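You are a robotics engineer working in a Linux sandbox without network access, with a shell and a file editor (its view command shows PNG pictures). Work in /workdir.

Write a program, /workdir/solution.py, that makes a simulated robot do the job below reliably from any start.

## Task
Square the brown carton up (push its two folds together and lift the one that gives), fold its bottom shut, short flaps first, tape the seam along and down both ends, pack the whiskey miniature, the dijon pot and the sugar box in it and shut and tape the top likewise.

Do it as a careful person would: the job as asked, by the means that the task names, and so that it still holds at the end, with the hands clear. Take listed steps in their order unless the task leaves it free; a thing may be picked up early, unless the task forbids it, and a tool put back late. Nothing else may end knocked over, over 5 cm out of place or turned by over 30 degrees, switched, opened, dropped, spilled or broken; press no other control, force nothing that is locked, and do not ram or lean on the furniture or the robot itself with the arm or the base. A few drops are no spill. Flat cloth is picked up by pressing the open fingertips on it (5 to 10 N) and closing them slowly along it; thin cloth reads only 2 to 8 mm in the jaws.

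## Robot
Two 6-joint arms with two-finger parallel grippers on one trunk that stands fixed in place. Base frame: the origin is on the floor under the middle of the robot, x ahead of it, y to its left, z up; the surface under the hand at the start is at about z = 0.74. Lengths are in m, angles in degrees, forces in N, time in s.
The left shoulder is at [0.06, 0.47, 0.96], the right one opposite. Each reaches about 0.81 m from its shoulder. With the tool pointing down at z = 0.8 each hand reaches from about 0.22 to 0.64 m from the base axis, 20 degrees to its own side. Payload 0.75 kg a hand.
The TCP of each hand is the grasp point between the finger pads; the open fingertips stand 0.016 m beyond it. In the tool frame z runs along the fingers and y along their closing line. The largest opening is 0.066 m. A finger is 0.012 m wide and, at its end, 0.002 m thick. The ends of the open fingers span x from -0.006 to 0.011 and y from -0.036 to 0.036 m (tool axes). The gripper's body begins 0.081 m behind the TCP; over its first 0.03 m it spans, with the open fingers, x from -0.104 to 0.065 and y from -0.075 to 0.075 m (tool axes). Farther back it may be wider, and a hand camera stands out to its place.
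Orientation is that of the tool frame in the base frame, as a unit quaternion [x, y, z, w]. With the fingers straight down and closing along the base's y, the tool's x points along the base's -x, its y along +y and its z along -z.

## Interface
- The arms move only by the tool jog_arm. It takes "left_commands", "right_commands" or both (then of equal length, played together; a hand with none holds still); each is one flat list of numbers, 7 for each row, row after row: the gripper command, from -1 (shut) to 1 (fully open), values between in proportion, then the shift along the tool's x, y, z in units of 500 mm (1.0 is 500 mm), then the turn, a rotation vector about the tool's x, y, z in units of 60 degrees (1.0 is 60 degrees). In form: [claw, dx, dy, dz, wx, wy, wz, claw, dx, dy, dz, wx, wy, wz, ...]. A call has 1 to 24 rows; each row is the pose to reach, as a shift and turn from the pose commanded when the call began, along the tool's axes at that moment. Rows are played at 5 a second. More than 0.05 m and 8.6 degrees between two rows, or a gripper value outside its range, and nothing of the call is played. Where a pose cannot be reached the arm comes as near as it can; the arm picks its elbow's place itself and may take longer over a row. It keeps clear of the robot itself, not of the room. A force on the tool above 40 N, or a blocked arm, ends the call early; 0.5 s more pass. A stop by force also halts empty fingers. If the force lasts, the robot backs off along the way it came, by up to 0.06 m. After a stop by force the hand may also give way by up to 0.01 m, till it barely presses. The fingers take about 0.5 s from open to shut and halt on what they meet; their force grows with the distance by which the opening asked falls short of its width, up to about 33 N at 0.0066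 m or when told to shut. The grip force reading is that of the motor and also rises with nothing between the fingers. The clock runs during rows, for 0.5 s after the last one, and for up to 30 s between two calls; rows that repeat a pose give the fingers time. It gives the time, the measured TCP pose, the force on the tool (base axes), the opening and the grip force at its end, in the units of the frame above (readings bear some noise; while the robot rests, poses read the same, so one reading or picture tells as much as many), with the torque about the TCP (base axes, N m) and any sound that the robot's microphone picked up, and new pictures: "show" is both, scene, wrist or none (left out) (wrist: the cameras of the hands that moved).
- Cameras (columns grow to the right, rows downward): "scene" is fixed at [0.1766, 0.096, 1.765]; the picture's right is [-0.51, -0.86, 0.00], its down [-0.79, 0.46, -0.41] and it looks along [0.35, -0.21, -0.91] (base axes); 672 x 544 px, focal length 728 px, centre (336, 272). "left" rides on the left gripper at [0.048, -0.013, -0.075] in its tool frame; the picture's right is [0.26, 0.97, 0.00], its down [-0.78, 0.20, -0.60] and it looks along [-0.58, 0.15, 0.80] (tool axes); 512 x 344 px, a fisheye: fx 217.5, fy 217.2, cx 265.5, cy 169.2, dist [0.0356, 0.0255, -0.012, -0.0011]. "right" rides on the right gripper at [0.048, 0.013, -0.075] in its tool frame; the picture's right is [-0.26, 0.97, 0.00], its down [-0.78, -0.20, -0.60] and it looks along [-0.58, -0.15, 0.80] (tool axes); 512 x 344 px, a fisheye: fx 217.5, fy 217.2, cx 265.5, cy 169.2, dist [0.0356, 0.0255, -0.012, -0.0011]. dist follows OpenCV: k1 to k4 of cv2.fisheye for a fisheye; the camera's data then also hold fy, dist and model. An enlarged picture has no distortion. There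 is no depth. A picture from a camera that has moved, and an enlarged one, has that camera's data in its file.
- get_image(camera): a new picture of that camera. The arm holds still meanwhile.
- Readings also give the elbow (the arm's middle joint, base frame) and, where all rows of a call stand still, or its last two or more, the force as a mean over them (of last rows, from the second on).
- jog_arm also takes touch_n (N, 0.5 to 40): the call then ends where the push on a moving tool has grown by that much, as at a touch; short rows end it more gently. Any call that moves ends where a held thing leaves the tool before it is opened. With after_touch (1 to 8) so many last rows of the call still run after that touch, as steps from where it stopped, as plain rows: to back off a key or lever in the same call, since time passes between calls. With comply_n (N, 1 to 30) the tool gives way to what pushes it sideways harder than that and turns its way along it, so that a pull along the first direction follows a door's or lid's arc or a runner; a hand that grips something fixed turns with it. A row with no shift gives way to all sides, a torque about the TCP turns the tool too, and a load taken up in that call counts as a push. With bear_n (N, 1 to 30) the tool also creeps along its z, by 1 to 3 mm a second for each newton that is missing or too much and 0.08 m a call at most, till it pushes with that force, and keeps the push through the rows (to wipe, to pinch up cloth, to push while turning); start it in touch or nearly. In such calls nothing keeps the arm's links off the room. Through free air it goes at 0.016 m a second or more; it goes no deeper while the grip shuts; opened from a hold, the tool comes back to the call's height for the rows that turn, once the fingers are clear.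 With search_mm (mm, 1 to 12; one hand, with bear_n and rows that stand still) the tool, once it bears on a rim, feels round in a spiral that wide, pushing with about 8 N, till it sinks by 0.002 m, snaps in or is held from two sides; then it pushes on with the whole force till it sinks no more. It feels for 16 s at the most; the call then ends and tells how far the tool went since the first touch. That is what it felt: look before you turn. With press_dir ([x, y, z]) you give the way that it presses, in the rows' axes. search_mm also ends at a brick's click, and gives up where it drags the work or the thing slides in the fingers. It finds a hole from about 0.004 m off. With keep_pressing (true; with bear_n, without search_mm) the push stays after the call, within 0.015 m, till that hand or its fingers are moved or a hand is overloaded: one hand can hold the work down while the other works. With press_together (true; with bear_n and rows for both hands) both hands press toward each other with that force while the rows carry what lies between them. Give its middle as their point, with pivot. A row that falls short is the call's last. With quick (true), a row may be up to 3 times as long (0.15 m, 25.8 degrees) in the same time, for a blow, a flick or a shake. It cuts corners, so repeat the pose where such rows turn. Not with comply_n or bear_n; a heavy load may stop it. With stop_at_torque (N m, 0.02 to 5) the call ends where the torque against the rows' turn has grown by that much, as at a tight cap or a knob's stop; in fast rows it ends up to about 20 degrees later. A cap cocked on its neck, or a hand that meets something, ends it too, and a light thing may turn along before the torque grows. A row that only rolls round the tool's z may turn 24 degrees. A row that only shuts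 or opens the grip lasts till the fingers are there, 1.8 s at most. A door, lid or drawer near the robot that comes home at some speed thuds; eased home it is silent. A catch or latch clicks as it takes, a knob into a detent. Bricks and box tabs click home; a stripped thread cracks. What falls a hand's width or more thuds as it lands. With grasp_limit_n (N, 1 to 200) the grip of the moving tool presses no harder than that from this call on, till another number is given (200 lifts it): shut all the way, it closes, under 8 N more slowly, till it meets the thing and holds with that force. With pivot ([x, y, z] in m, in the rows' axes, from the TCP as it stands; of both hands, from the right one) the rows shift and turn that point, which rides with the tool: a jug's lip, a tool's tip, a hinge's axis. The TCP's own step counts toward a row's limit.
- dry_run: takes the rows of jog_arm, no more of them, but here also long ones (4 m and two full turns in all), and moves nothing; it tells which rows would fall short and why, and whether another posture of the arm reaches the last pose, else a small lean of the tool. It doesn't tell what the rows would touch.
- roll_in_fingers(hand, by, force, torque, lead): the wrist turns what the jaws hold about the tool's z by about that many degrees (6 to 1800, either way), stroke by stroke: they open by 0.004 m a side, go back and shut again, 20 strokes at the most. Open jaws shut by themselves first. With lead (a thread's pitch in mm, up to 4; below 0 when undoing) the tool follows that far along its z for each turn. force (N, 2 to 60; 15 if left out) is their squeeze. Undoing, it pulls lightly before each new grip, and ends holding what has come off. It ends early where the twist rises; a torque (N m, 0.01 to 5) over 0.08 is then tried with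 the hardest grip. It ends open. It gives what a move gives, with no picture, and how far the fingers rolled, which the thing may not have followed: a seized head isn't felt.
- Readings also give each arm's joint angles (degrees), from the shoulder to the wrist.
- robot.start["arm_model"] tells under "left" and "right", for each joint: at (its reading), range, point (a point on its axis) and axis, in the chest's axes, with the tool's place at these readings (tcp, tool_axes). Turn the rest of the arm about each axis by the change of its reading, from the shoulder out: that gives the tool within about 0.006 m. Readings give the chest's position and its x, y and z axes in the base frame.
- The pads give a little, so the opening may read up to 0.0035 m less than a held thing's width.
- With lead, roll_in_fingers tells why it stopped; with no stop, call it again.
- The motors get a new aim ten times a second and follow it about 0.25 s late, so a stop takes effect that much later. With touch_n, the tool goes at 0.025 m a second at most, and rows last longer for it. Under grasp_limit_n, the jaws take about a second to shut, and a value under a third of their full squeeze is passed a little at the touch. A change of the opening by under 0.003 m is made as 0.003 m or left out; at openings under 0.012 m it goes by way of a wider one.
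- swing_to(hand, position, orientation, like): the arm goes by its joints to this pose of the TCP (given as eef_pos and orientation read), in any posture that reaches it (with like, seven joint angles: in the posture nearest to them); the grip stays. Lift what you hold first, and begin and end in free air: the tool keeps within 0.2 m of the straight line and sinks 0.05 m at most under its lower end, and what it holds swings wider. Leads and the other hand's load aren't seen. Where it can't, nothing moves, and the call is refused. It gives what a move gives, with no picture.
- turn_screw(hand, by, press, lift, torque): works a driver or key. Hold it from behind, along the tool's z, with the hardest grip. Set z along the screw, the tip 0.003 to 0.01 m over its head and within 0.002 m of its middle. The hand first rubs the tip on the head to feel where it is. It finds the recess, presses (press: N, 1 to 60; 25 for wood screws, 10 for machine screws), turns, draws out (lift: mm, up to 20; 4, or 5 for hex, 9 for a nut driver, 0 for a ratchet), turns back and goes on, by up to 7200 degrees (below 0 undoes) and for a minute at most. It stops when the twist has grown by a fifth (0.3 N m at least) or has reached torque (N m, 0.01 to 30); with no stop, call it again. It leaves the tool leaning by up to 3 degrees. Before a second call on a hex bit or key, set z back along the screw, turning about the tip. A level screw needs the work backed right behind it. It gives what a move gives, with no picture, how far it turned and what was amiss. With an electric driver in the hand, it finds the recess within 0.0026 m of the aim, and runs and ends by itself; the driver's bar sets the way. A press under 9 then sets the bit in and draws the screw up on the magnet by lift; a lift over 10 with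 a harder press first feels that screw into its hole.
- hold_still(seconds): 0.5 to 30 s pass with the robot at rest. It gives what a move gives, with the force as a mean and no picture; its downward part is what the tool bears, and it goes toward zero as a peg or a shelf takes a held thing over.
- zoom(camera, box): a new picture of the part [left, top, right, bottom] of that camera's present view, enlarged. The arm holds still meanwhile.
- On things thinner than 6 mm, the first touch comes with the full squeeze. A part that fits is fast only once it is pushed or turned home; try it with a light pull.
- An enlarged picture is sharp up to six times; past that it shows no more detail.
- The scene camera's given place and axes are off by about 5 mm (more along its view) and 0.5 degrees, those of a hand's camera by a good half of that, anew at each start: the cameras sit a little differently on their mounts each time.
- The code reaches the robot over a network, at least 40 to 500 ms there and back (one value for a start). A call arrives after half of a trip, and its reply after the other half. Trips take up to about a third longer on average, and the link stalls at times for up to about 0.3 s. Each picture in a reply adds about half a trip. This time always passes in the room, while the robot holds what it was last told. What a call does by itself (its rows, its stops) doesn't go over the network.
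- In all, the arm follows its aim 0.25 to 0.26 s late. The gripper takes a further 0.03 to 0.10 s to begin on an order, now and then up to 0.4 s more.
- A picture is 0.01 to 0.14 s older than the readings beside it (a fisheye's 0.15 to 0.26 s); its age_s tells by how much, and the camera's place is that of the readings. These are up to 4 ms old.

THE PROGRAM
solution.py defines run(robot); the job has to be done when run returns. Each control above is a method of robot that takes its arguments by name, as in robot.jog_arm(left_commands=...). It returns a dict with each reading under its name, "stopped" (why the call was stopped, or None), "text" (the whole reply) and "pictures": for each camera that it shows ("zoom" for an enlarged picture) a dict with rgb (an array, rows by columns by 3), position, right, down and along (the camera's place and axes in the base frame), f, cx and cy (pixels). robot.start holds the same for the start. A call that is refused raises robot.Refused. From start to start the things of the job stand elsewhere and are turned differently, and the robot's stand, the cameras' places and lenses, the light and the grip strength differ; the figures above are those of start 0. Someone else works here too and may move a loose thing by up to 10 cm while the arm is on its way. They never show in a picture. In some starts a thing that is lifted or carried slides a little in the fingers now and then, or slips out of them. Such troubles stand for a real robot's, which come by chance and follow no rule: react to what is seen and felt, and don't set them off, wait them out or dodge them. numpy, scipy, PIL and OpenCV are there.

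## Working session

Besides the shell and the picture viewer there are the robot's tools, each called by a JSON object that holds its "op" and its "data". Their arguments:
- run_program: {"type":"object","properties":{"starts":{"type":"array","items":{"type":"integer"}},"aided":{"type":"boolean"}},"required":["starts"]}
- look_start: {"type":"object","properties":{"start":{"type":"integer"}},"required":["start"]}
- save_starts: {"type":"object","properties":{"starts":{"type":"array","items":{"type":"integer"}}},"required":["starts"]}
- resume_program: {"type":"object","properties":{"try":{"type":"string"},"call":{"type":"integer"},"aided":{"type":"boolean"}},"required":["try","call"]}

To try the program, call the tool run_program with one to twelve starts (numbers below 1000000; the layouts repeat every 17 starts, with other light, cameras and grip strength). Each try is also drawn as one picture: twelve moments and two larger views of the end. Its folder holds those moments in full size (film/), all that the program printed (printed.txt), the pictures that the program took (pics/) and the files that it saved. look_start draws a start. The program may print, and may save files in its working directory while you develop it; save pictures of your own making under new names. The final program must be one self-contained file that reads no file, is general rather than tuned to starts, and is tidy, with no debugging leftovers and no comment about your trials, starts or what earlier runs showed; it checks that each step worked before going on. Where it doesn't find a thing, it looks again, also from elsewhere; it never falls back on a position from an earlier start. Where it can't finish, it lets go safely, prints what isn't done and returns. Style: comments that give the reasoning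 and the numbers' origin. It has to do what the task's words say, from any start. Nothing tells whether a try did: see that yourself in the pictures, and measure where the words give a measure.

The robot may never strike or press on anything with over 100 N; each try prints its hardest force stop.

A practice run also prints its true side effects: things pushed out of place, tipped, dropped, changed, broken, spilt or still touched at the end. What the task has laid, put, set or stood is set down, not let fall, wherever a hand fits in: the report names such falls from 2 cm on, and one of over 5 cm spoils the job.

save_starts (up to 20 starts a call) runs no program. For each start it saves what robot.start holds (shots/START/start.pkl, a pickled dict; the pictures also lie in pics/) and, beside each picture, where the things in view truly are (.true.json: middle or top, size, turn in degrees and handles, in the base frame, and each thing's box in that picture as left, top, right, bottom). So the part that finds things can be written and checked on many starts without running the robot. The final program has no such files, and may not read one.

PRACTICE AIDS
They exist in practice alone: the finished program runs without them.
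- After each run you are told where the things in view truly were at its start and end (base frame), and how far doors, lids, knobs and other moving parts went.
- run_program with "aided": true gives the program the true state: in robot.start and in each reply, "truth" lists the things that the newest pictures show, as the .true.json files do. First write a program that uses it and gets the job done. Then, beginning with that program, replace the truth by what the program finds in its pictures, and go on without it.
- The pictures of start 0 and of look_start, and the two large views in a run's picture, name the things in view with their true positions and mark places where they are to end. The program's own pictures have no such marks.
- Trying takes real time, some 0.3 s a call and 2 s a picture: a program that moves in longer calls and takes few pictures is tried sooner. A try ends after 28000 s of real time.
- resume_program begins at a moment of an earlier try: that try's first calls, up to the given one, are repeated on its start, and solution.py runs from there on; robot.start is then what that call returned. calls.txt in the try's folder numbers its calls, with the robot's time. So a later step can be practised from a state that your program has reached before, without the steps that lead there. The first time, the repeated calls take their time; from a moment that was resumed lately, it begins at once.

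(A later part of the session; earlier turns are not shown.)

View /workdir/v/a.png

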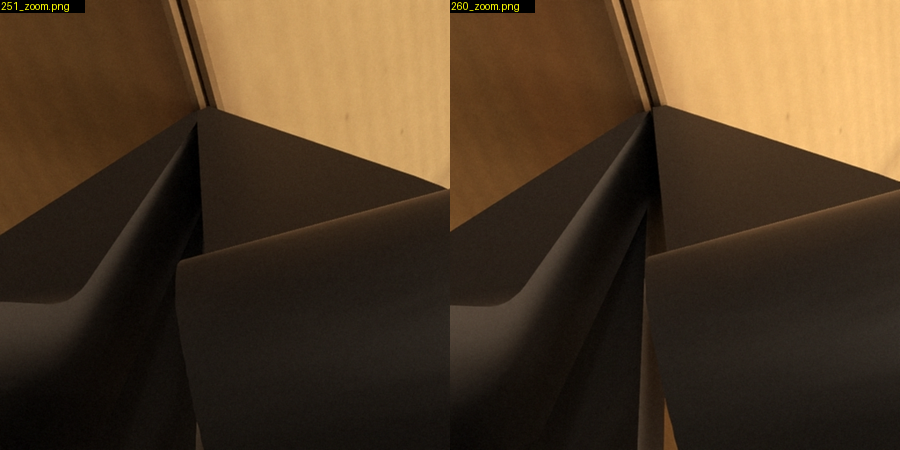

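```bash
cd /workdir && ls && wc -l src/*.py dev/*.py && cat build.sh
```

```text
__pycache__
build.sh
dev
last.sh
lastpics.sh
mont.py
pics
runs
shots
solution.py
src
start0
state
v
   175 src/a_geometry.py
   301 src/b_rig.py
   116 src/c_fit.py
   154 src/d_things.py
   113 src/e_find.py
   169 src/f_sight.py
   164 src/g_bench.py
   206 src/h_goods.py
   191 src/i_erect.py
   227 src/j_flaps.py
   228 src/k_tape.py
    56 src/z_job.py
    13 dev/an1.py
    24 dev/an2.py
   220 dev/base.py
    62 dev/bk.py
    14 dev/cal1.py
    32 dev/cal2.py
     6 dev/ed.py
    13 dev/exp.py
    33 dev/fake.py
     2 dev/go.py
     8 dev/ld.py
    17 dev/rect.py
   123 dev/shim.py
   274 dev/steps.py
    35 dev/survey.py
    28 dev/t1.py
    26 dev/t10.py
    14 dev/t11.py
     6 dev/t12.py
    11 dev/t13.py
    20 dev/t14.py
    16 dev/t15.py
    28 dev/t16.py
    29 dev/t17.py
    26 dev/t2.py
    18 dev/t3.py
    24 dev/t4.py
    36 dev/t5.py
    26 dev/t6.py
    15 dev/t7.py
     7 dev/t8.py
     8 dev/t9.py
    17 dev/vt.py
  3331 total
#!/bin/bash
# build.sh [exp]  : solution.py = parts (+ shim + experiment)
cd /workdir
if [ -z "$1" ]; then cat src/*.py | grep -v '^ *dbg(' > solution.py; else cat src/*.py dev/shim.py dev/$1.py > solution.py; fi
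python3 -m py_compile solution.py && wc -l solution.py
```

```bash
cd /workdir && cat src/a_geometry.py src/b_rig.py
```

```text
import re
from collections import Counter, namedtuple

import cv2
import numpy as np
from scipy.spatial.transform import Rotation

# ---------------------------------------------------------------------------
# Geometry. Poses are 4x4 matrices, lengths in m, angles in degrees.
# ---------------------------------------------------------------------------

X, Y, Z = np.eye(3)
FINGERTIP = 0.016  # the fingertips stand this far beyond the TCP


class Trouble(Exception):
    """A step could not be done; the message says which."""


class Slipped(Trouble):
    """What a hand held has left it."""


def sin(deg):
    return np.sin(np.radians(deg))


def cos(deg):
    return np.cos(np.radians(deg))


def norm(v):
    return float(np.linalg.norm(v))


def unit(v):
    return np.asarray(v, float) / np.linalg.norm(v)


def level(v):
    """The horizontal direction of a vector."""
    return unit([v[0], v[1], 0.0])


def heading(v):
    return float(np.degrees(np.arctan2(v[1], v[0])))


def wrap(angle, period=360.0):
    return (angle + period / 2) % period - period / 2


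def rot(axis, deg):
    x, y, z = unit(axis)
    K = np.array([[0, -z, y], [z, 0, -x], [-y, x, 0]])
    return np.eye(3) + sin(deg) * K + (1 - cos(deg)) * K @ K


def rotvec(R):
    return Rotation.from_matrix(R).as_rotvec(degrees=True)


def from_rotvec(v):
    return Rotation.from_rotvec(np.array(v, float), degrees=True).as_matrix()


def pose(p=(0, 0, 0), R=np.eye(3)):
    T = np.eye(4)
    T[:3, :3], T[:3, 3] = R, p
    return T


def inv(T):
    return pose(-T[:3, :3].T @ T[:3, 3], T[:3, :3].T)


def put(T, points):
    """Points given in the frame T, in the frame that T is given in."""
    return np.asarray(points, float) @ T[:3, :3].T + T[:3, 3]


def shift(T, d):
    return pose(T[:3, 3] + np.asarray(d, float), T[:3, :3])


def about(T, point, axis, deg):
    R = rot(axis, deg)
    return pose(point + R @ (T[:3, 3] - point), R @ T[:3, :3])


def twist(x, point):
    """The motion that turns about a point by the rotation vector x[3:] and shifts by x[:3]."""
    R = from_rotvec(x[3:6])
    return pose(point - R @ point + x[:3], R)


def blend(A, B, t):
    turn = from_rotvec(t * rotvec(A[:3, :3].T @ B[:3, :3]))
    return pose(A[:3, 3] + t * (B[:3, 3] - A[:3, 3]), A[:3, :3] @ turn)


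def apart(A, B):
    """Distance and angle between two poses."""
    return norm(A[:3, 3] - B[:3, 3]), norm(rotvec(A[:3, :3].T @ B[:3, :3]))


def aim(z, y):
    """Tool axes with the fingers along z and the closing line as near to y as can be."""
    z = unit(z)
    x = unit(np.cross(y, z))
    return np.column_stack([x, np.cross(z, x), z])


def tip_at(p, R):
    """The TCP pose that puts the middle of the fingertips at p."""
    return pose(np.asarray(p, float) - FINGERTIP * R[:, 2], R)


DOWN = aim(-Z, Y)


# ---------------------------------------------------------------------------
# Cameras
# ---------------------------------------------------------------------------

def project(pic, points):
    """Pixel (column, row) of points in a picture."""
    d = np.asarray(points, float) - pic['position']
    x, y, z = d @ pic['right'], d @ pic['down'], d @ pic['along']
    if pic.get('model') == 'fisheye':
        r = np.maximum(np.hypot(x, y), 1e-9)
        t = np.minimum(np.arctan2(r, z), 1.5)
        k = pic['dist']
        s = t * (1 + k[0] * t**2 + k[1] * t**4 + k[2] * t**6 + k[3] * t**8) / r
    else:
        s = 1 / np.maximum(z, 1e-3)
    return np.stack([pic['cx'] + pic['f'] * x * s, pic['cy'] + pic.get('fy', pic['f']) * y * s], -1)


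def rays(pic, pixels):
    """Unit directions in which pixels look."""
    pixels = np.asarray(pixels, float)
    x = (pixels[..., 0] - pic['cx']) / pic['f']
    y = (pixels[..., 1] - pic['cy']) / pic.get('fy', pic['f'])
    z = np.ones_like(x)
    if pic.get('model') == 'fisheye':
        r = t = np.maximum(np.hypot(x, y), 1e-9)
        k = pic['dist']
        for _ in range(8):
            t = r / (1 + k[0] * t**2 + k[1] * t**4 + k[2] * t**6 + k[3] * t**8)
        x, y, z = x * np.sin(t) / r, y * np.sin(t) / r, np.cos(t)
    d = x[..., None] * pic['right'] + y[..., None] * pic['down'] + z[..., None] * pic['along']
    return d / np.linalg.norm(d, axis=-1, keepdims=True)


def on_plane(pic, pixels, z):
    """Where pixels meet the level plane at height z."""
    d = rays(pic, pixels)
    return pic['position'] + d * ((z - pic['position'][2]) / np.minimum(d[..., 2], -1e-3))[..., None]


def camera_pose(pic):
    return pose(pic['position'], aim(pic['along'], pic['down']))


def moved(pic, T):
    """The picture with its camera carried along by the rigid motion T."""
    axes = {k: T[:3, :3] @ pic[k] for k in ('right', 'down', 'along')}
    return {**pic, **axes, 'position': put(T, pic['position'])}


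def in_view(pic, pixels, margin=2):
    rows, cols = pic['rgb'].shape[:2]
    u, v = pixels[..., 0], pixels[..., 1]
    return (u >= margin) & (u < cols - 1 - margin) & (v >= margin) & (v < rows - 1 - margin)


# ---------------------------------------------------------------------------
# The arms
# ---------------------------------------------------------------------------

OPEN = 0.066   # widest opening of the jaws
SHUT = 0.0
CAMERA = np.array([0.048, 0, -0.075])  # in the tool frame
CLEAR = 0.95   # a hand that stays above this height passes over the carton's flaps
DECK = (0.175, 0.833)  # x and z of the front edge of the deck that the arms stand on
# Corners of the hand in the tool frame: fingertips, rail, camera and the bracket opposite it.
HULL = np.array([[0, 0.036, 0.016], [0, -0.036, 0.016], [0, 0.075, -0.081], [0, -0.075, -0.081],
                 [0.065, 0, -0.07], [-0.104, 0.02, -0.081], [-0.104, -0.02, -0.081]])


class Arm:
    """One arm: its kinematics, how it trails its command, and what is known of its errors.

    All poses that go in and out are true ones: the offsets of the joints'
    readings, which Sight estimates, are taken care of here.
    """

    JOINTS = [0, 1, 3, 4, 5, 6]  # the third of the seven readings is a dummy
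    UPPER, FORE, HAND, KINK = 0.3058, 0.300, 0.200, 11.23  # links and the upper arm's bend, from arm_model
    EASY_REACH = 0.58  # shoulder to wrist; farther out the elbow is nearly straight and hard to steer

    def __init__(self, name, start):
        self.name = name
        self.out = Y if name == 'left' else -Y  # toward its own side
        model = start['arm_model'][name]
        self.shoulder = np.add(start['chest position'], model['point'][1])
        self.low, self.high = np.array(model['range'])[self.JOINTS].T
        self.offset = np.zeros(6)      # true joint angles minus their readings
        self.drag = np.zeros(6)        # -1 to 1: the way each joint last moved against its friction
        self.holding = None
        self.read(start)
        self.jaws = min(self.opening, OPEN)
        self.sync()

    def read(self, reply):
        get = lambda key: reply[f'{self.name}_{key}']
        self.reading = pose(get('eef_pos'), Rotation.from_quat(get('orientation')).as_matrix())
        self.force, self.torque, self.opening = np.array(get('force')), np.array(get('torque')), get('opening')
        # The pose is read more finely than the angles, so take them from it where they agree.
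        coarse, fine = np.array(get('joint angles'))[self.JOINTS], self.solve(self.reading)
        self.q = fine if fine is not None and np.abs(fine - coarse).max() < 3 else coarse

    @property
    def pose(self):
        return self.chain(self.q + self.offset)[0]

    def sync(self):
        """Take the present place as the goal, and infer the command that holds the arm there."""
        self.goal_q = self.q + self.offset
        self.goal = self.pose
        self.command = self.command_for(self.goal_q, self.drag)

    def chain(self, q):
        """The tool's pose, the joints' axes and a point on each axis."""
        s = -self.out[1]
        base = rot(Z, s * q[0])
        elbow = self.shoulder + self.UPPER * (base @ rot(Y, q[1] + self.KINK))[:, 2]
        fore = base @ rot(Y, q[1] + q[2])
        wrist = elbow + self.FORE * fore[:, 2]
        rolled = fore @ rot(Z, s * q[3])
        R = rolled @ rot(Y, q[4]) @ rot(Z, s * q[5])
        axes = np.array([s * Z, base[:, 1], base[:, 1], s * fore[:, 2], rolled[:, 1], s * R[:, 2]])
        points = np.array([self.shoulder, self.shoulder, elbow, wrist, wrist, wrist])
        return pose(wrist + self.HAND * R[:, 2], R), axes, points

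    def wrist(self, T):
        return T[:3, 3] - self.HAND * T[:3, 2] - self.shoulder

    def solve(self, T):
        """Joint angles for a pose, elbow up and wrist unflipped as at the start; None if there are none."""
        w = self.wrist(T)
        d, s = norm(w), -self.out[1]
        if not 0.1 < d < self.UPPER + self.FORE - 0.001:
            return None
        slope = np.degrees(np.arctan2(np.hypot(w[0], w[1]), w[2]))
        a, b = (np.degrees(np.arccos((one**2 + d * d - other**2) / (2 * one * d)))
                for one, other in ((self.UPPER, self.FORE), (self.FORE, self.UPPER)))
        M = (rot(Z, heading(w)) @ rot(Y, slope + b)).T @ T[:3, :3]
        q = np.array([s * heading(w), slope - a - self.KINK, a + b + self.KINK, s * heading(M[:, 2]),
                      np.degrees(np.arccos(np.clip(M[2, 2], -1, 1))), s * heading([-M[2, 0], M[2, 1]])])
        return q if (q > self.low).all() and (q < self.high).all() else None

    def easy(self, T, reach=EASY_REACH, bend=14):
        """Is the pose well within reach, off the joints' ends, the straight wrist and the robot's deck?"""
        q, hull = self.solve(T), put(T, HULL)
        return (q is not None and norm(self.wrist(T)) <= reach and q[4] > bend
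                and (q > self.low + 6).all() and (q < self.high - 6).all()
                and not ((hull[:, 0] < DECK[0] + 0.02) & (hull[:, 2] < DECK[1] + 0.05)).any())

    def lean(self, T, axis, least=0):
        """The pose tilted about its fingertips, wrist toward the shoulder, as far as the reach needs."""
        tip = put(T, [0, 0, FINGERTIP])
        sign = -np.sign(np.cross(axis, -T[:3, 2]) @ self.wrist(T))
        for angle in range(least, 50):
            leaning = about(T, tip, axis, sign * angle)
            if norm(self.wrist(leaning)) <= self.EASY_REACH:
                break
        return leaning

    def above(self, T, height):
        """The pose raised till the whole hand clears a height, and drawn in if that is out of reach."""
        T = shift(T, Z * max(0.0, height - put(T, HULL)[:, 2].min()))
        w = self.wrist(T)
        room = np.sqrt(max((self.EASY_REACH + 0.01)**2 - w[2]**2, 0.01))
        return shift(T, -level(w) * max(0.0, np.hypot(w[0], w[1]) - room))

    def viewing(self, target, offset, spin=0):
        """A pose to look at a target from that far off it, or from nearer the shoulder if need be.

        The camera looks 36 degrees inward, at the fingertips; the free half of
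        its picture is centred 15 degrees off the fingers' direction.
        """
        eye = np.add(target, offset)
        for _ in range(40):
            R = aim(target - eye, rot(Z, spin) @ Y) @ rot(Y, 15)
            T = pose(eye - R @ CAMERA, R)
            if self.easy(T):
                return T
            eye = eye + 0.01 * level(self.shoulder - eye) * np.sign(norm(self.wrist(T)) - 0.4)
        raise Trouble(f'the {self.name} hand cannot look at {np.round(target, 2)}')

    def command_for(self, q, drag):
        """The pose to command so that the arm comes to rest at the true angles q.

        Each joint stops short by its friction and sags under the links' weight;
        the figures are fitted to readings against commands over the workspace.
        """
        T, axes, points = self.chain(q)

        def torque(weight, point, carried_by):
            return (axes * np.cross(point - points, -weight * Z)).sum(1) * (np.arange(6) < carried_by)

        own = torque(8.8, points[2], 2) + torque(6.9, points[3], 3) + torque(7.8, points[3] + 0.09 * T[:3, 2], 5)
        sag = np.array([0, 0.18, -0.12, 0.03, 0, 0]) + np.array([0, 0.142, 0.125, 0.45, 0.45, 0]) * own
        friction = np.array([0.19, 0.58, 0.3, 0.24, 0.24, 0.18]) + np.array([0, 0.068, 0.035, 0, 0, 0]) * np.abs(own)
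        return self.chain(np.clip(q - self.offset - sag + friction * drag, self.low + 1, self.high - 1))[0]

    def row(self, goal, jaws, before):
        """One row of a move, after the row before."""
        q = self.solve(goal)
        if q is None or np.abs(q - before.goal_q).max() > 90:
            raise Trouble(f'the {self.name} hand cannot reach {goal[:3, 3].round(2)}')
        drag = np.clip(before.drag + (q - before.goal_q) / 0.12, -1, 1)
        return Row(goal, q, drag, self.command_for(q, drag), jaws)


Row = namedtuple('Row', 'goal goal_q drag command jaws')


class Rig:
    """Both arms, moved along paths of true poses."""

    def __init__(self, robot):
        self.robot = robot
        self.left, self.right = self.arms = Arm('left', robot.start), Arm('right', robot.start)
        self.heard = Counter()  # how often each sound has come

    def call(self, control, **arguments):
        reply = getattr(self.robot, control)(**arguments)
        if 'left_eef_pos' in reply:
            for arm in self.arms:
                arm.read(reply)
        for sounds in re.findall(r'heard: (.*)', reply['text']):
            self.heard.update(re.findall(r'\w+', sounds))
        return reply

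    def rows(self, paths, jaws, step, turn, rest):
        """The paths cut into rows that jog_arm takes; the hands pass their waypoints together."""
        paths = {arm: list(np.reshape(path, (-1, 4, 4))) for arm, path in paths.items()}
        for arm in jaws:
            paths.setdefault(arm, [arm.goal])
        count = max(map(len, paths.values()))
        widths, rows = {}, {}
        for arm, path in paths.items():
            paths[arm] = [arm.goal] + path + path[-1:] * (count - len(path))
            width = np.broadcast_to(jaws.get(arm, arm.jaws), count)
            widths[arm] = [arm.jaws if np.ndim(jaws.get(arm)) else width[0], *width]
            rows[arm] = [Row(arm.goal, arm.goal_q, arm.drag, arm.command, widths[arm][0])]
        for i in range(count):
            gaps = np.array([apart(path[i], path[i + 1]) for path in paths.values()])
            parts = max(1, int(np.ceil((gaps / [step, turn]).max())))
            for t in np.arange(1, parts + 1) / parts:
                new = {arm: arm.row(blend(path[i], path[i + 1], t), np.interp(t, [0, 1], widths[arm][i:i + 2]),
                                    rows[arm][-1]) for arm, path in paths.items()}
                # Reversing a joint's friction can make the command jump past a row's limit.
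                jumps = np.array([apart(rows[arm][-1].command, new[arm].command) for arm in new])
                pieces = max(1, int(np.ceil((jumps / [0.048, 8.3]).max())))
                for arm, row in new.items():
                    last = rows[arm][-1].command
                    rows[arm] += [row._replace(command=blend(last, row.command, (k + 1) / pieces))
                                  for k in range(pieces)]
        return {arm: made[1:] + made[-1:] * rest for arm, made in rows.items()}

    def go(self, paths, jaws=None, step=0.028, turn=5.5, rest=0, touch=None):
        """Move each arm through its poses; jaws gives an opening, or one for each pose.

        With touch (N) the move ends where the hand meets something, and True is
        returned. Any other stop raises Trouble.
        """
        rows = self.rows(paths, jaws or {}, step, turn, rest)
        total, done = len(next(iter(rows.values()))), 0
        size = int(np.ceil(total / np.ceil(total / 24)))
        while done < total:
            arguments = {'touch_n': touch} if touch else {}
            for arm in rows:
                moves = [(row.jaws, inv(arm.command) @ row.command) for row in rows[arm][done:done + size]]
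                arguments[arm.name + '_commands'] = [
                    float(v) for width, D in moves
                    for v in (np.clip(2 * width / OPEN - 1, -1, 1), *D[:3, 3] / 0.5, *rotvec(D[:3, :3]) / 60)]
            reply = self.call('jog_arm', **arguments)
            why = reply['stopped'] or ''
            at = re.search(r'row (\d+)', why)
            done = min(total, done + (int(at.group(1)) if at else size))
            for arm in rows:
                arm.goal, arm.goal_q, arm.drag, arm.command, arm.jaws = rows[arm][done - 1]
            short = re.search(r'\w+ hand out of reach.*', reply['text'])
            if why or short:
                touched = 'as was asked' in why
                for arm in rows:
                    # After a touch the command keeps its lead on the arm; after other stops it has none.
                    arm.drag = arm.drag * touched
                    arm.sync()
                if touched:
                    return True
                if short or 'left the tool' not in why:
                    raise Trouble(why or short.group(0))
                # A flap that springs off a finger is reported like a lost hold.
                for arm in rows:
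                    if arm.holding and arm.opening < 0.012:
                        raise Slipped(f'the {arm.holding} slipped out of the fingers')
                ahead = {arm: made[min(done, total - 1):] for arm, made in rows.items()}
                return self.go({arm: [row.goal for row in made] for arm, made in ahead.items()},
                               {arm: [row.jaws for row in made] for arm, made in ahead.items()},
                               step, turn, 0, touch)
        return False

    def by(self, shifts, **options):
        return self.go({arm: shift(arm.goal, d) for arm, d in shifts.items()}, **options)

    def grip(self, jaws):
        """Set the openings and give the fingers time."""
        self.go({}, jaws, rest=3)

    def reach(self, paths, **options):
        """Move through free air and work off what the arms still lack at the end."""
        self.go(paths, **options)
        goals = {arm: arm.goal for arm in paths}
        for _ in range(3):
            off = {arm: T for arm, T in goals.items() if apart(arm.pose, T)[0] > 0.0015}
            if not off:
                return
            for arm in off:
                arm.sync()
            self.go(off)

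    def travel(self, targets, jaws=None, height=CLEAR):
        """Up, across by the joints at a safe height, and down to the targets."""
        paths = {}
        for arm, T in targets.items():
            ends = [arm.solve(arm.above(P, height)) for P in (arm.goal, T)]
            if ends[0] is None or ends[1] is None:
                raise Trouble(f'the {arm.name} hand has no way to {T[:3, 3].round(2)}')
            paths[arm] = ends
        count = 1 + int(max(np.abs(b - a).max() for a, b in paths.values()) / 5)
        self.go({arm: arm.above(arm.goal, height) for arm in targets})
        self.go({arm: [arm.above(arm.chain(a + (b - a) * (k + 1) / count)[0], height) for k in range(count)]
                 for arm, (a, b) in paths.items()}, jaws, step=0.04, turn=7.5)
        self.reach(targets)

    def feel(self, arm, T, force, near):
        """Move toward T till the hand meets something; returns how far short of T it is then.

        The joints' friction reads as a force, most of all when a move begins. So the first 4 mm go
        unwatched, and a touch that is not near T counts only if a firmer try gets no farther.
        """
        self.go({arm: blend(arm.goal, T, 0.004 / max(apart(arm.goal, T)[0], 0.004))})
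        short = np.inf
        for firmer in (0, 8, 8, 8, 8, 8):
            if not self.go({arm: T}, step=0.004, touch=force + firmer):
                return 0.0
            before, short = short, apart(arm.pose, T)[0]
            if short < near or before - short < 0.003:
                break
        return short

    def bear(self, goals, most, jaws=None):
        """Push on toward the goals against what resists, aiming at most that far beyond them."""
        extra = {arm: np.zeros(3) for arm in goals}
        for _ in range(4):
            self.go({arm: shift(T, extra[arm]) for arm, T in goals.items()}, jaws, step=0.006, rest=1)
            lacking = {arm: T[:3, 3] - arm.pose[:3, 3] for arm, T in goals.items()}
            if max(map(norm, lacking.values())) < 0.003:
                return
            for arm, d in lacking.items():
                extra[arm] = (extra[arm] + d) * min(1.0, most / max(norm(extra[arm] + d), 1e-6))
```

```bash
cd /workdir && cat src/i_erect.py
```

```text
# ---------------------------------------------------------------------------
# Squaring the carton up and turning it
# ---------------------------------------------------------------------------

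LYING = 0.0735  # height of the carton's middle over the board: on a long wall,
ON_FLAPS = HINGE_LONG + FLAP  # on the ends of its open flaps,
ON_BOTTOM = 0.054  # and on its shut bottom
# Fingertips aimed this near to the middle, 8 and 5 mm into the walls, hold the carton by its ends or its sides.
END_GAP, SIDE_GAP = LONG + CARD / 2 - 0.008, SHORT + CARD / 2 - 0.005


def slanted(arm, tilt):
    """Tool axes that point down and in from the arm's own side, closing along y."""
    return rot(X, -arm.out[1] * tilt) @ DOWN


def draw_in(bench):
    """Slide the flat carton, under a fingertip, to where both hands reach its folds."""
    rig, arm = bench.rig, bench.right
    for _ in range(5):
        bench.find_flat()
        # The right hand has to clear the gun, and the left one needs board under it.
        way = bench.place(np.clip(-0.11, *bench.board[1, 3] + [0.1, 0.19]), BOARD) - bench.carton[:3, 3]
        if norm(way[:2]) < 0.03:
            return
        T = tip_at(put(bench.carton, [0, 0, 0.012]) + 0.03 * level(way), slanted(arm, 20))
        rig.travel({arm: shift(T, 0.02 * Z)}, {arm: SHUT}, Goods.LOW)
        # Aiming 12 mm too low presses with about 12 N. The dragging finger trails its command.
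        rig.go({arm: shift(T, -0.012 * Z)}, step=0.006)
        for _ in range(3):
            rig.by({arm: (T[:3, 3] + way - arm.pose[:3, 3]) * [1, 1, 0]}, step=0.015)
        rig.by({arm: 0.05 * Z})
    raise Trouble('the flat carton does not slide to the middle')


def square_up(bench):
    """Push the folds together, lift the right one, which gives, and bend the creases past square."""
    for _ in range(5):
        if bench.flat:
            draw_in(bench)
            bench.inspect()
        F = bench.carton if bench.flat else bench.carton @ inv(bench.lying(bench.skew))
        F[2, 3] = BOARD
        open_out(bench, F, 0 if bench.flat else 90 - bench.skew)
        bench.find_lying(F)
        if not bench.flat:
            bench.inspect()
            if abs(bench.skew) <= 8:
                return
    raise Trouble('the carton does not stay square')


def open_out(bench, F, start):
    """Open the carton that lay flat at F, from the angle start on.

    The long wall on the board stays there: the left hand stops it, and the right one swings the rest up.
    The fingers are shut, since one alone wedges itself into the fold.
    """
    rig, left, right = bench.rig, bench.left, bench.right

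    def at(arm, inward, z, tilt=35):
        return F @ tip_at((FOLD - inward) * arm.out + z * Z, slanted(arm, tilt))

    def rising(angle, push):
        """The right fold, which swings up about the short wall's lower crease."""
        return at(right, push + 0.14 * (1 - cos(angle)), 0.004 + 0.14 * sin(angle), np.interp(angle, [22, 80], [35, 45]))

    def lifting(angle, push):
        """The left fold, which swings up about the other end of the long wall."""
        return at(left, push + 0.2 * (1 - cos(angle)), 0.2 * sin(angle) - 0.001, 35 + min(10, angle / 2))

    def tip(arm):
        return put(inv(F) @ arm.pose, FINGERTIP * Z)

    def buckle(heights):
        """The flat carton gives, at about 22 N, only if it is pushed at the very height of its creases."""
        rig.reach({arm: at(arm, -0.014, z + 0.001) for arm, z in heights.items()})
        aims = dict(heights)
        for gap in (0.01, 0.0075, 0.005):
            rig.go({arm: at(arm, -gap, z) for arm, z in aims.items()}, step=0.004)
            aims = {arm: z + 0.7 * np.clip(heights[arm] - tip(arm)[2], -0.002, 0.002) for arm, z in aims.items()}
        rig.go({arm: at(arm, 0.008, z + 0.001) for arm, z in aims.items()}, step=0.004)
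        # The arms are soft, and softer far out, so how far to push is felt for.
        for push in np.arange(0.012, 0.04, 0.003):
            rig.go({left: at(left, push, aims[left] + 0.002), right: at(right, push, aims[right] + 0.018)}, step=0.004)
            if max(norm(left.force), norm(right.force)) > 29:
                break
        flat = norm(tip(left) - tip(right))
        rig.go({right: rising(24, push - 0.003)}, step=0.004)
        dbg('buckle',round(push*1e3),round((norm(tip(left) - tip(right))-flat)*1e3,1),round(norm(right.force)))
        # Open by that much, it is 7 mm shorter from fold to fold; fingers that slipped off feel nothing.
        if norm(tip(left) - tip(right)) < flat - 0.004 and norm(right.force) > 6:
            return True
        rig.go({arm: [at(arm, 0.009, z + 0.003), at(arm, -0.02, z + 0.004)] for arm, z in aims.items()}, step=0.006)
        return False

    ready = {left: lifting(0, -0.014), right: rising(start, -0.014)}
    rig.travel({arm: shift(T, 0.03 * Z) for arm, T in ready.items()}, dict.fromkeys(ready, SHUT),
               Goods.LOW + 0.15 * sin(start))
    if start:
        rig.reach({arm: shift(T, 0.002 * Z) for arm, T in ready.items()})
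    # The creases lie about 2 and 6 mm over the board; the hands' own error of a millimetre or two is tried out.
    tries = np.array([(1, 6.3), (1, 4.8), (0, 7.5), (2.2, 5.5), (-1, 5.5), (2.2, 3.8), (2.2, 8.3)]) / 1000
    if start or any(buckle(dict(zip(bench.arms, heights))) for heights in tries):
        push = 0.014
        angles = [a for a in (20, 35, 50, 65, 80) if a >= min(start or 35, 80)]
        rig.go({left: lifting(0, push), right: [rising(a, push) for a in angles]}, step=0.008)
        # The creases spring back by 45 degrees, so the carton is folded on by that much the other way.
        angles = (10, 25, 35, 42, 44)
        rig.go({left: [lifting(a, push) for a in angles], right: [rising(min(88, 80 + a / 3), push) for a in angles]},
               step=0.008)
        rig.go({left: [lifting(a, push) for a in (40, 30, 20, 10)]}, step=0.008)
        rig.go({left: lifting(2, push - 0.005), right: rising(84, push - 0.01)}, step=0.008)
    rig.by({arm: 0.04 * arm.out + 0.02 * Z for arm in bench.arms}, step=0.008)


def clamping(bench, middle, roll, lift, gap, yaw=0.0):
    """Both hands with their fingertips toward each other, gap off the middle, the wrists lifted a little."""
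    poses = {}
    for arm in bench.arms:
        R = rot(X, arm.out[1] * lift) @ rot(Y, roll) @ aim(-arm.out, arm.out[1] * X)
        poses[arm] = pose(middle, rot(Z, yaw)) @ tip_at(gap * arm.out, R)
    return poses


def clamp(bench, middle, roll, gap, yaw):
    """Take the carton between two walls. Two fingertips on one side and one on the other keep it from spinning.

    The hands come down clear of flaps that hang outward; at the board, the wrists are
    lifted by 12 degrees for the cameras to clear it.
    """
    rig = bench.rig
    rig.travel(clamping(bench, middle + 0.03 * Z, roll, 25, gap + 0.085, yaw), {bench.left: OPEN, bench.right: SHUT})
    rig.reach(clamping(bench, middle, roll, 12, gap + 0.026, yaw))
    rig.go(clamping(bench, middle, roll, 12, gap, yaw), step=0.004)


def lead(bench, way, step):
    """Move both hands through a list of clampings."""
    bench.rig.go({arm: [poses[arm] for poses in way] for arm in bench.arms}, step=step)


def unclamp(bench, middle, roll, lift, gap, yaw=0.0):
    lead(bench, [clamping(bench, middle, roll, lift, gap + 0.03, yaw),
                 clamping(bench, middle + 0.02 * Z, roll, lift + 10, gap + 0.085, yaw)], 0.01)


def turn_between(bench, start, yaw, gap, rolls, high, end):
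    """Carry the carton from start to end between the hands, and roll it on the way."""
    first, last, lift = rolls[0], rolls[-1], 12 if end[2] < 0.85 else 0
    clamp(bench, start, first, gap, yaw)
    lead(bench, [clamping(bench, start + 0.03 * Z, first, 10, gap, yaw)]
         + [clamping(bench, np.array([*end[:2], high]), roll, 0, gap) for roll in rolls]
         + [clamping(bench, end + 0.012 * Z, last, lift, gap)], 0.012)
    bench.rig.go(clamping(bench, end - 0.002 * Z, last, lift, gap), step=0.004)
    unclamp(bench, end, last, lift, gap)


def stand_on_flaps(bench):
    """Stand the carton on its top flaps, bottom up."""
    B, end = bench.carton, bench.place(-0.04, BOARD + ON_FLAPS)
    turn_between(bench, B[:3, 3], heading(B[:3, 0]) + 90, END_GAP, (0, 30, 60, 90), end[2] + 0.05, end)
    bench.expect(pose(end, rot(Z, -90)))
    bench.inspect()


def turn_over(bench):
    """Turn the carton onto its taped bottom. It is held off its middle, so that the hands end clear of the board."""
    B, end = bench.carton, bench.station(ON_BOTTOM)[:3, 3]
    turn_between(bench, B[:3, 3] - 0.02 * Z, heading(B[:3, 0]), SIDE_GAP, range(180, -1, -30), 0.925, end + 0.02 * Z)
    bench.upper, bench.lower, bench.skew = dict.fromkeys(SIDE_OF, 0.0), 90.0, -bench.skew
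    bench.expect(pose(end))
    bench.inspect()


def bring(bench, end):
    """Slide the standing carton to the pose end, between its long walls."""
    for _ in range(4):
        if bench.is_at(end):
            return
        B = bench.carton
        way = [shift(blend(B, end, t), max(0.0, 0.825 - end[2, 3]) * Z) for t in np.linspace(0, 1, 5)]
        way = [(T[:3, 3], heading(T[:3, 0])) for T in way]
        clamp(bench, way[0][0], 0, SIDE_GAP, way[0][1])
        lead(bench, [clamping(bench, middle, 0, 12, SIDE_GAP, yaw) for middle, yaw in way], 0.006)
        unclamp(bench, way[-1][0], 0, 12, SIDE_GAP, way[-1][1])
        bench.expect(end)
        bench.inspect()
    raise Trouble('the carton does not slide into place')
```

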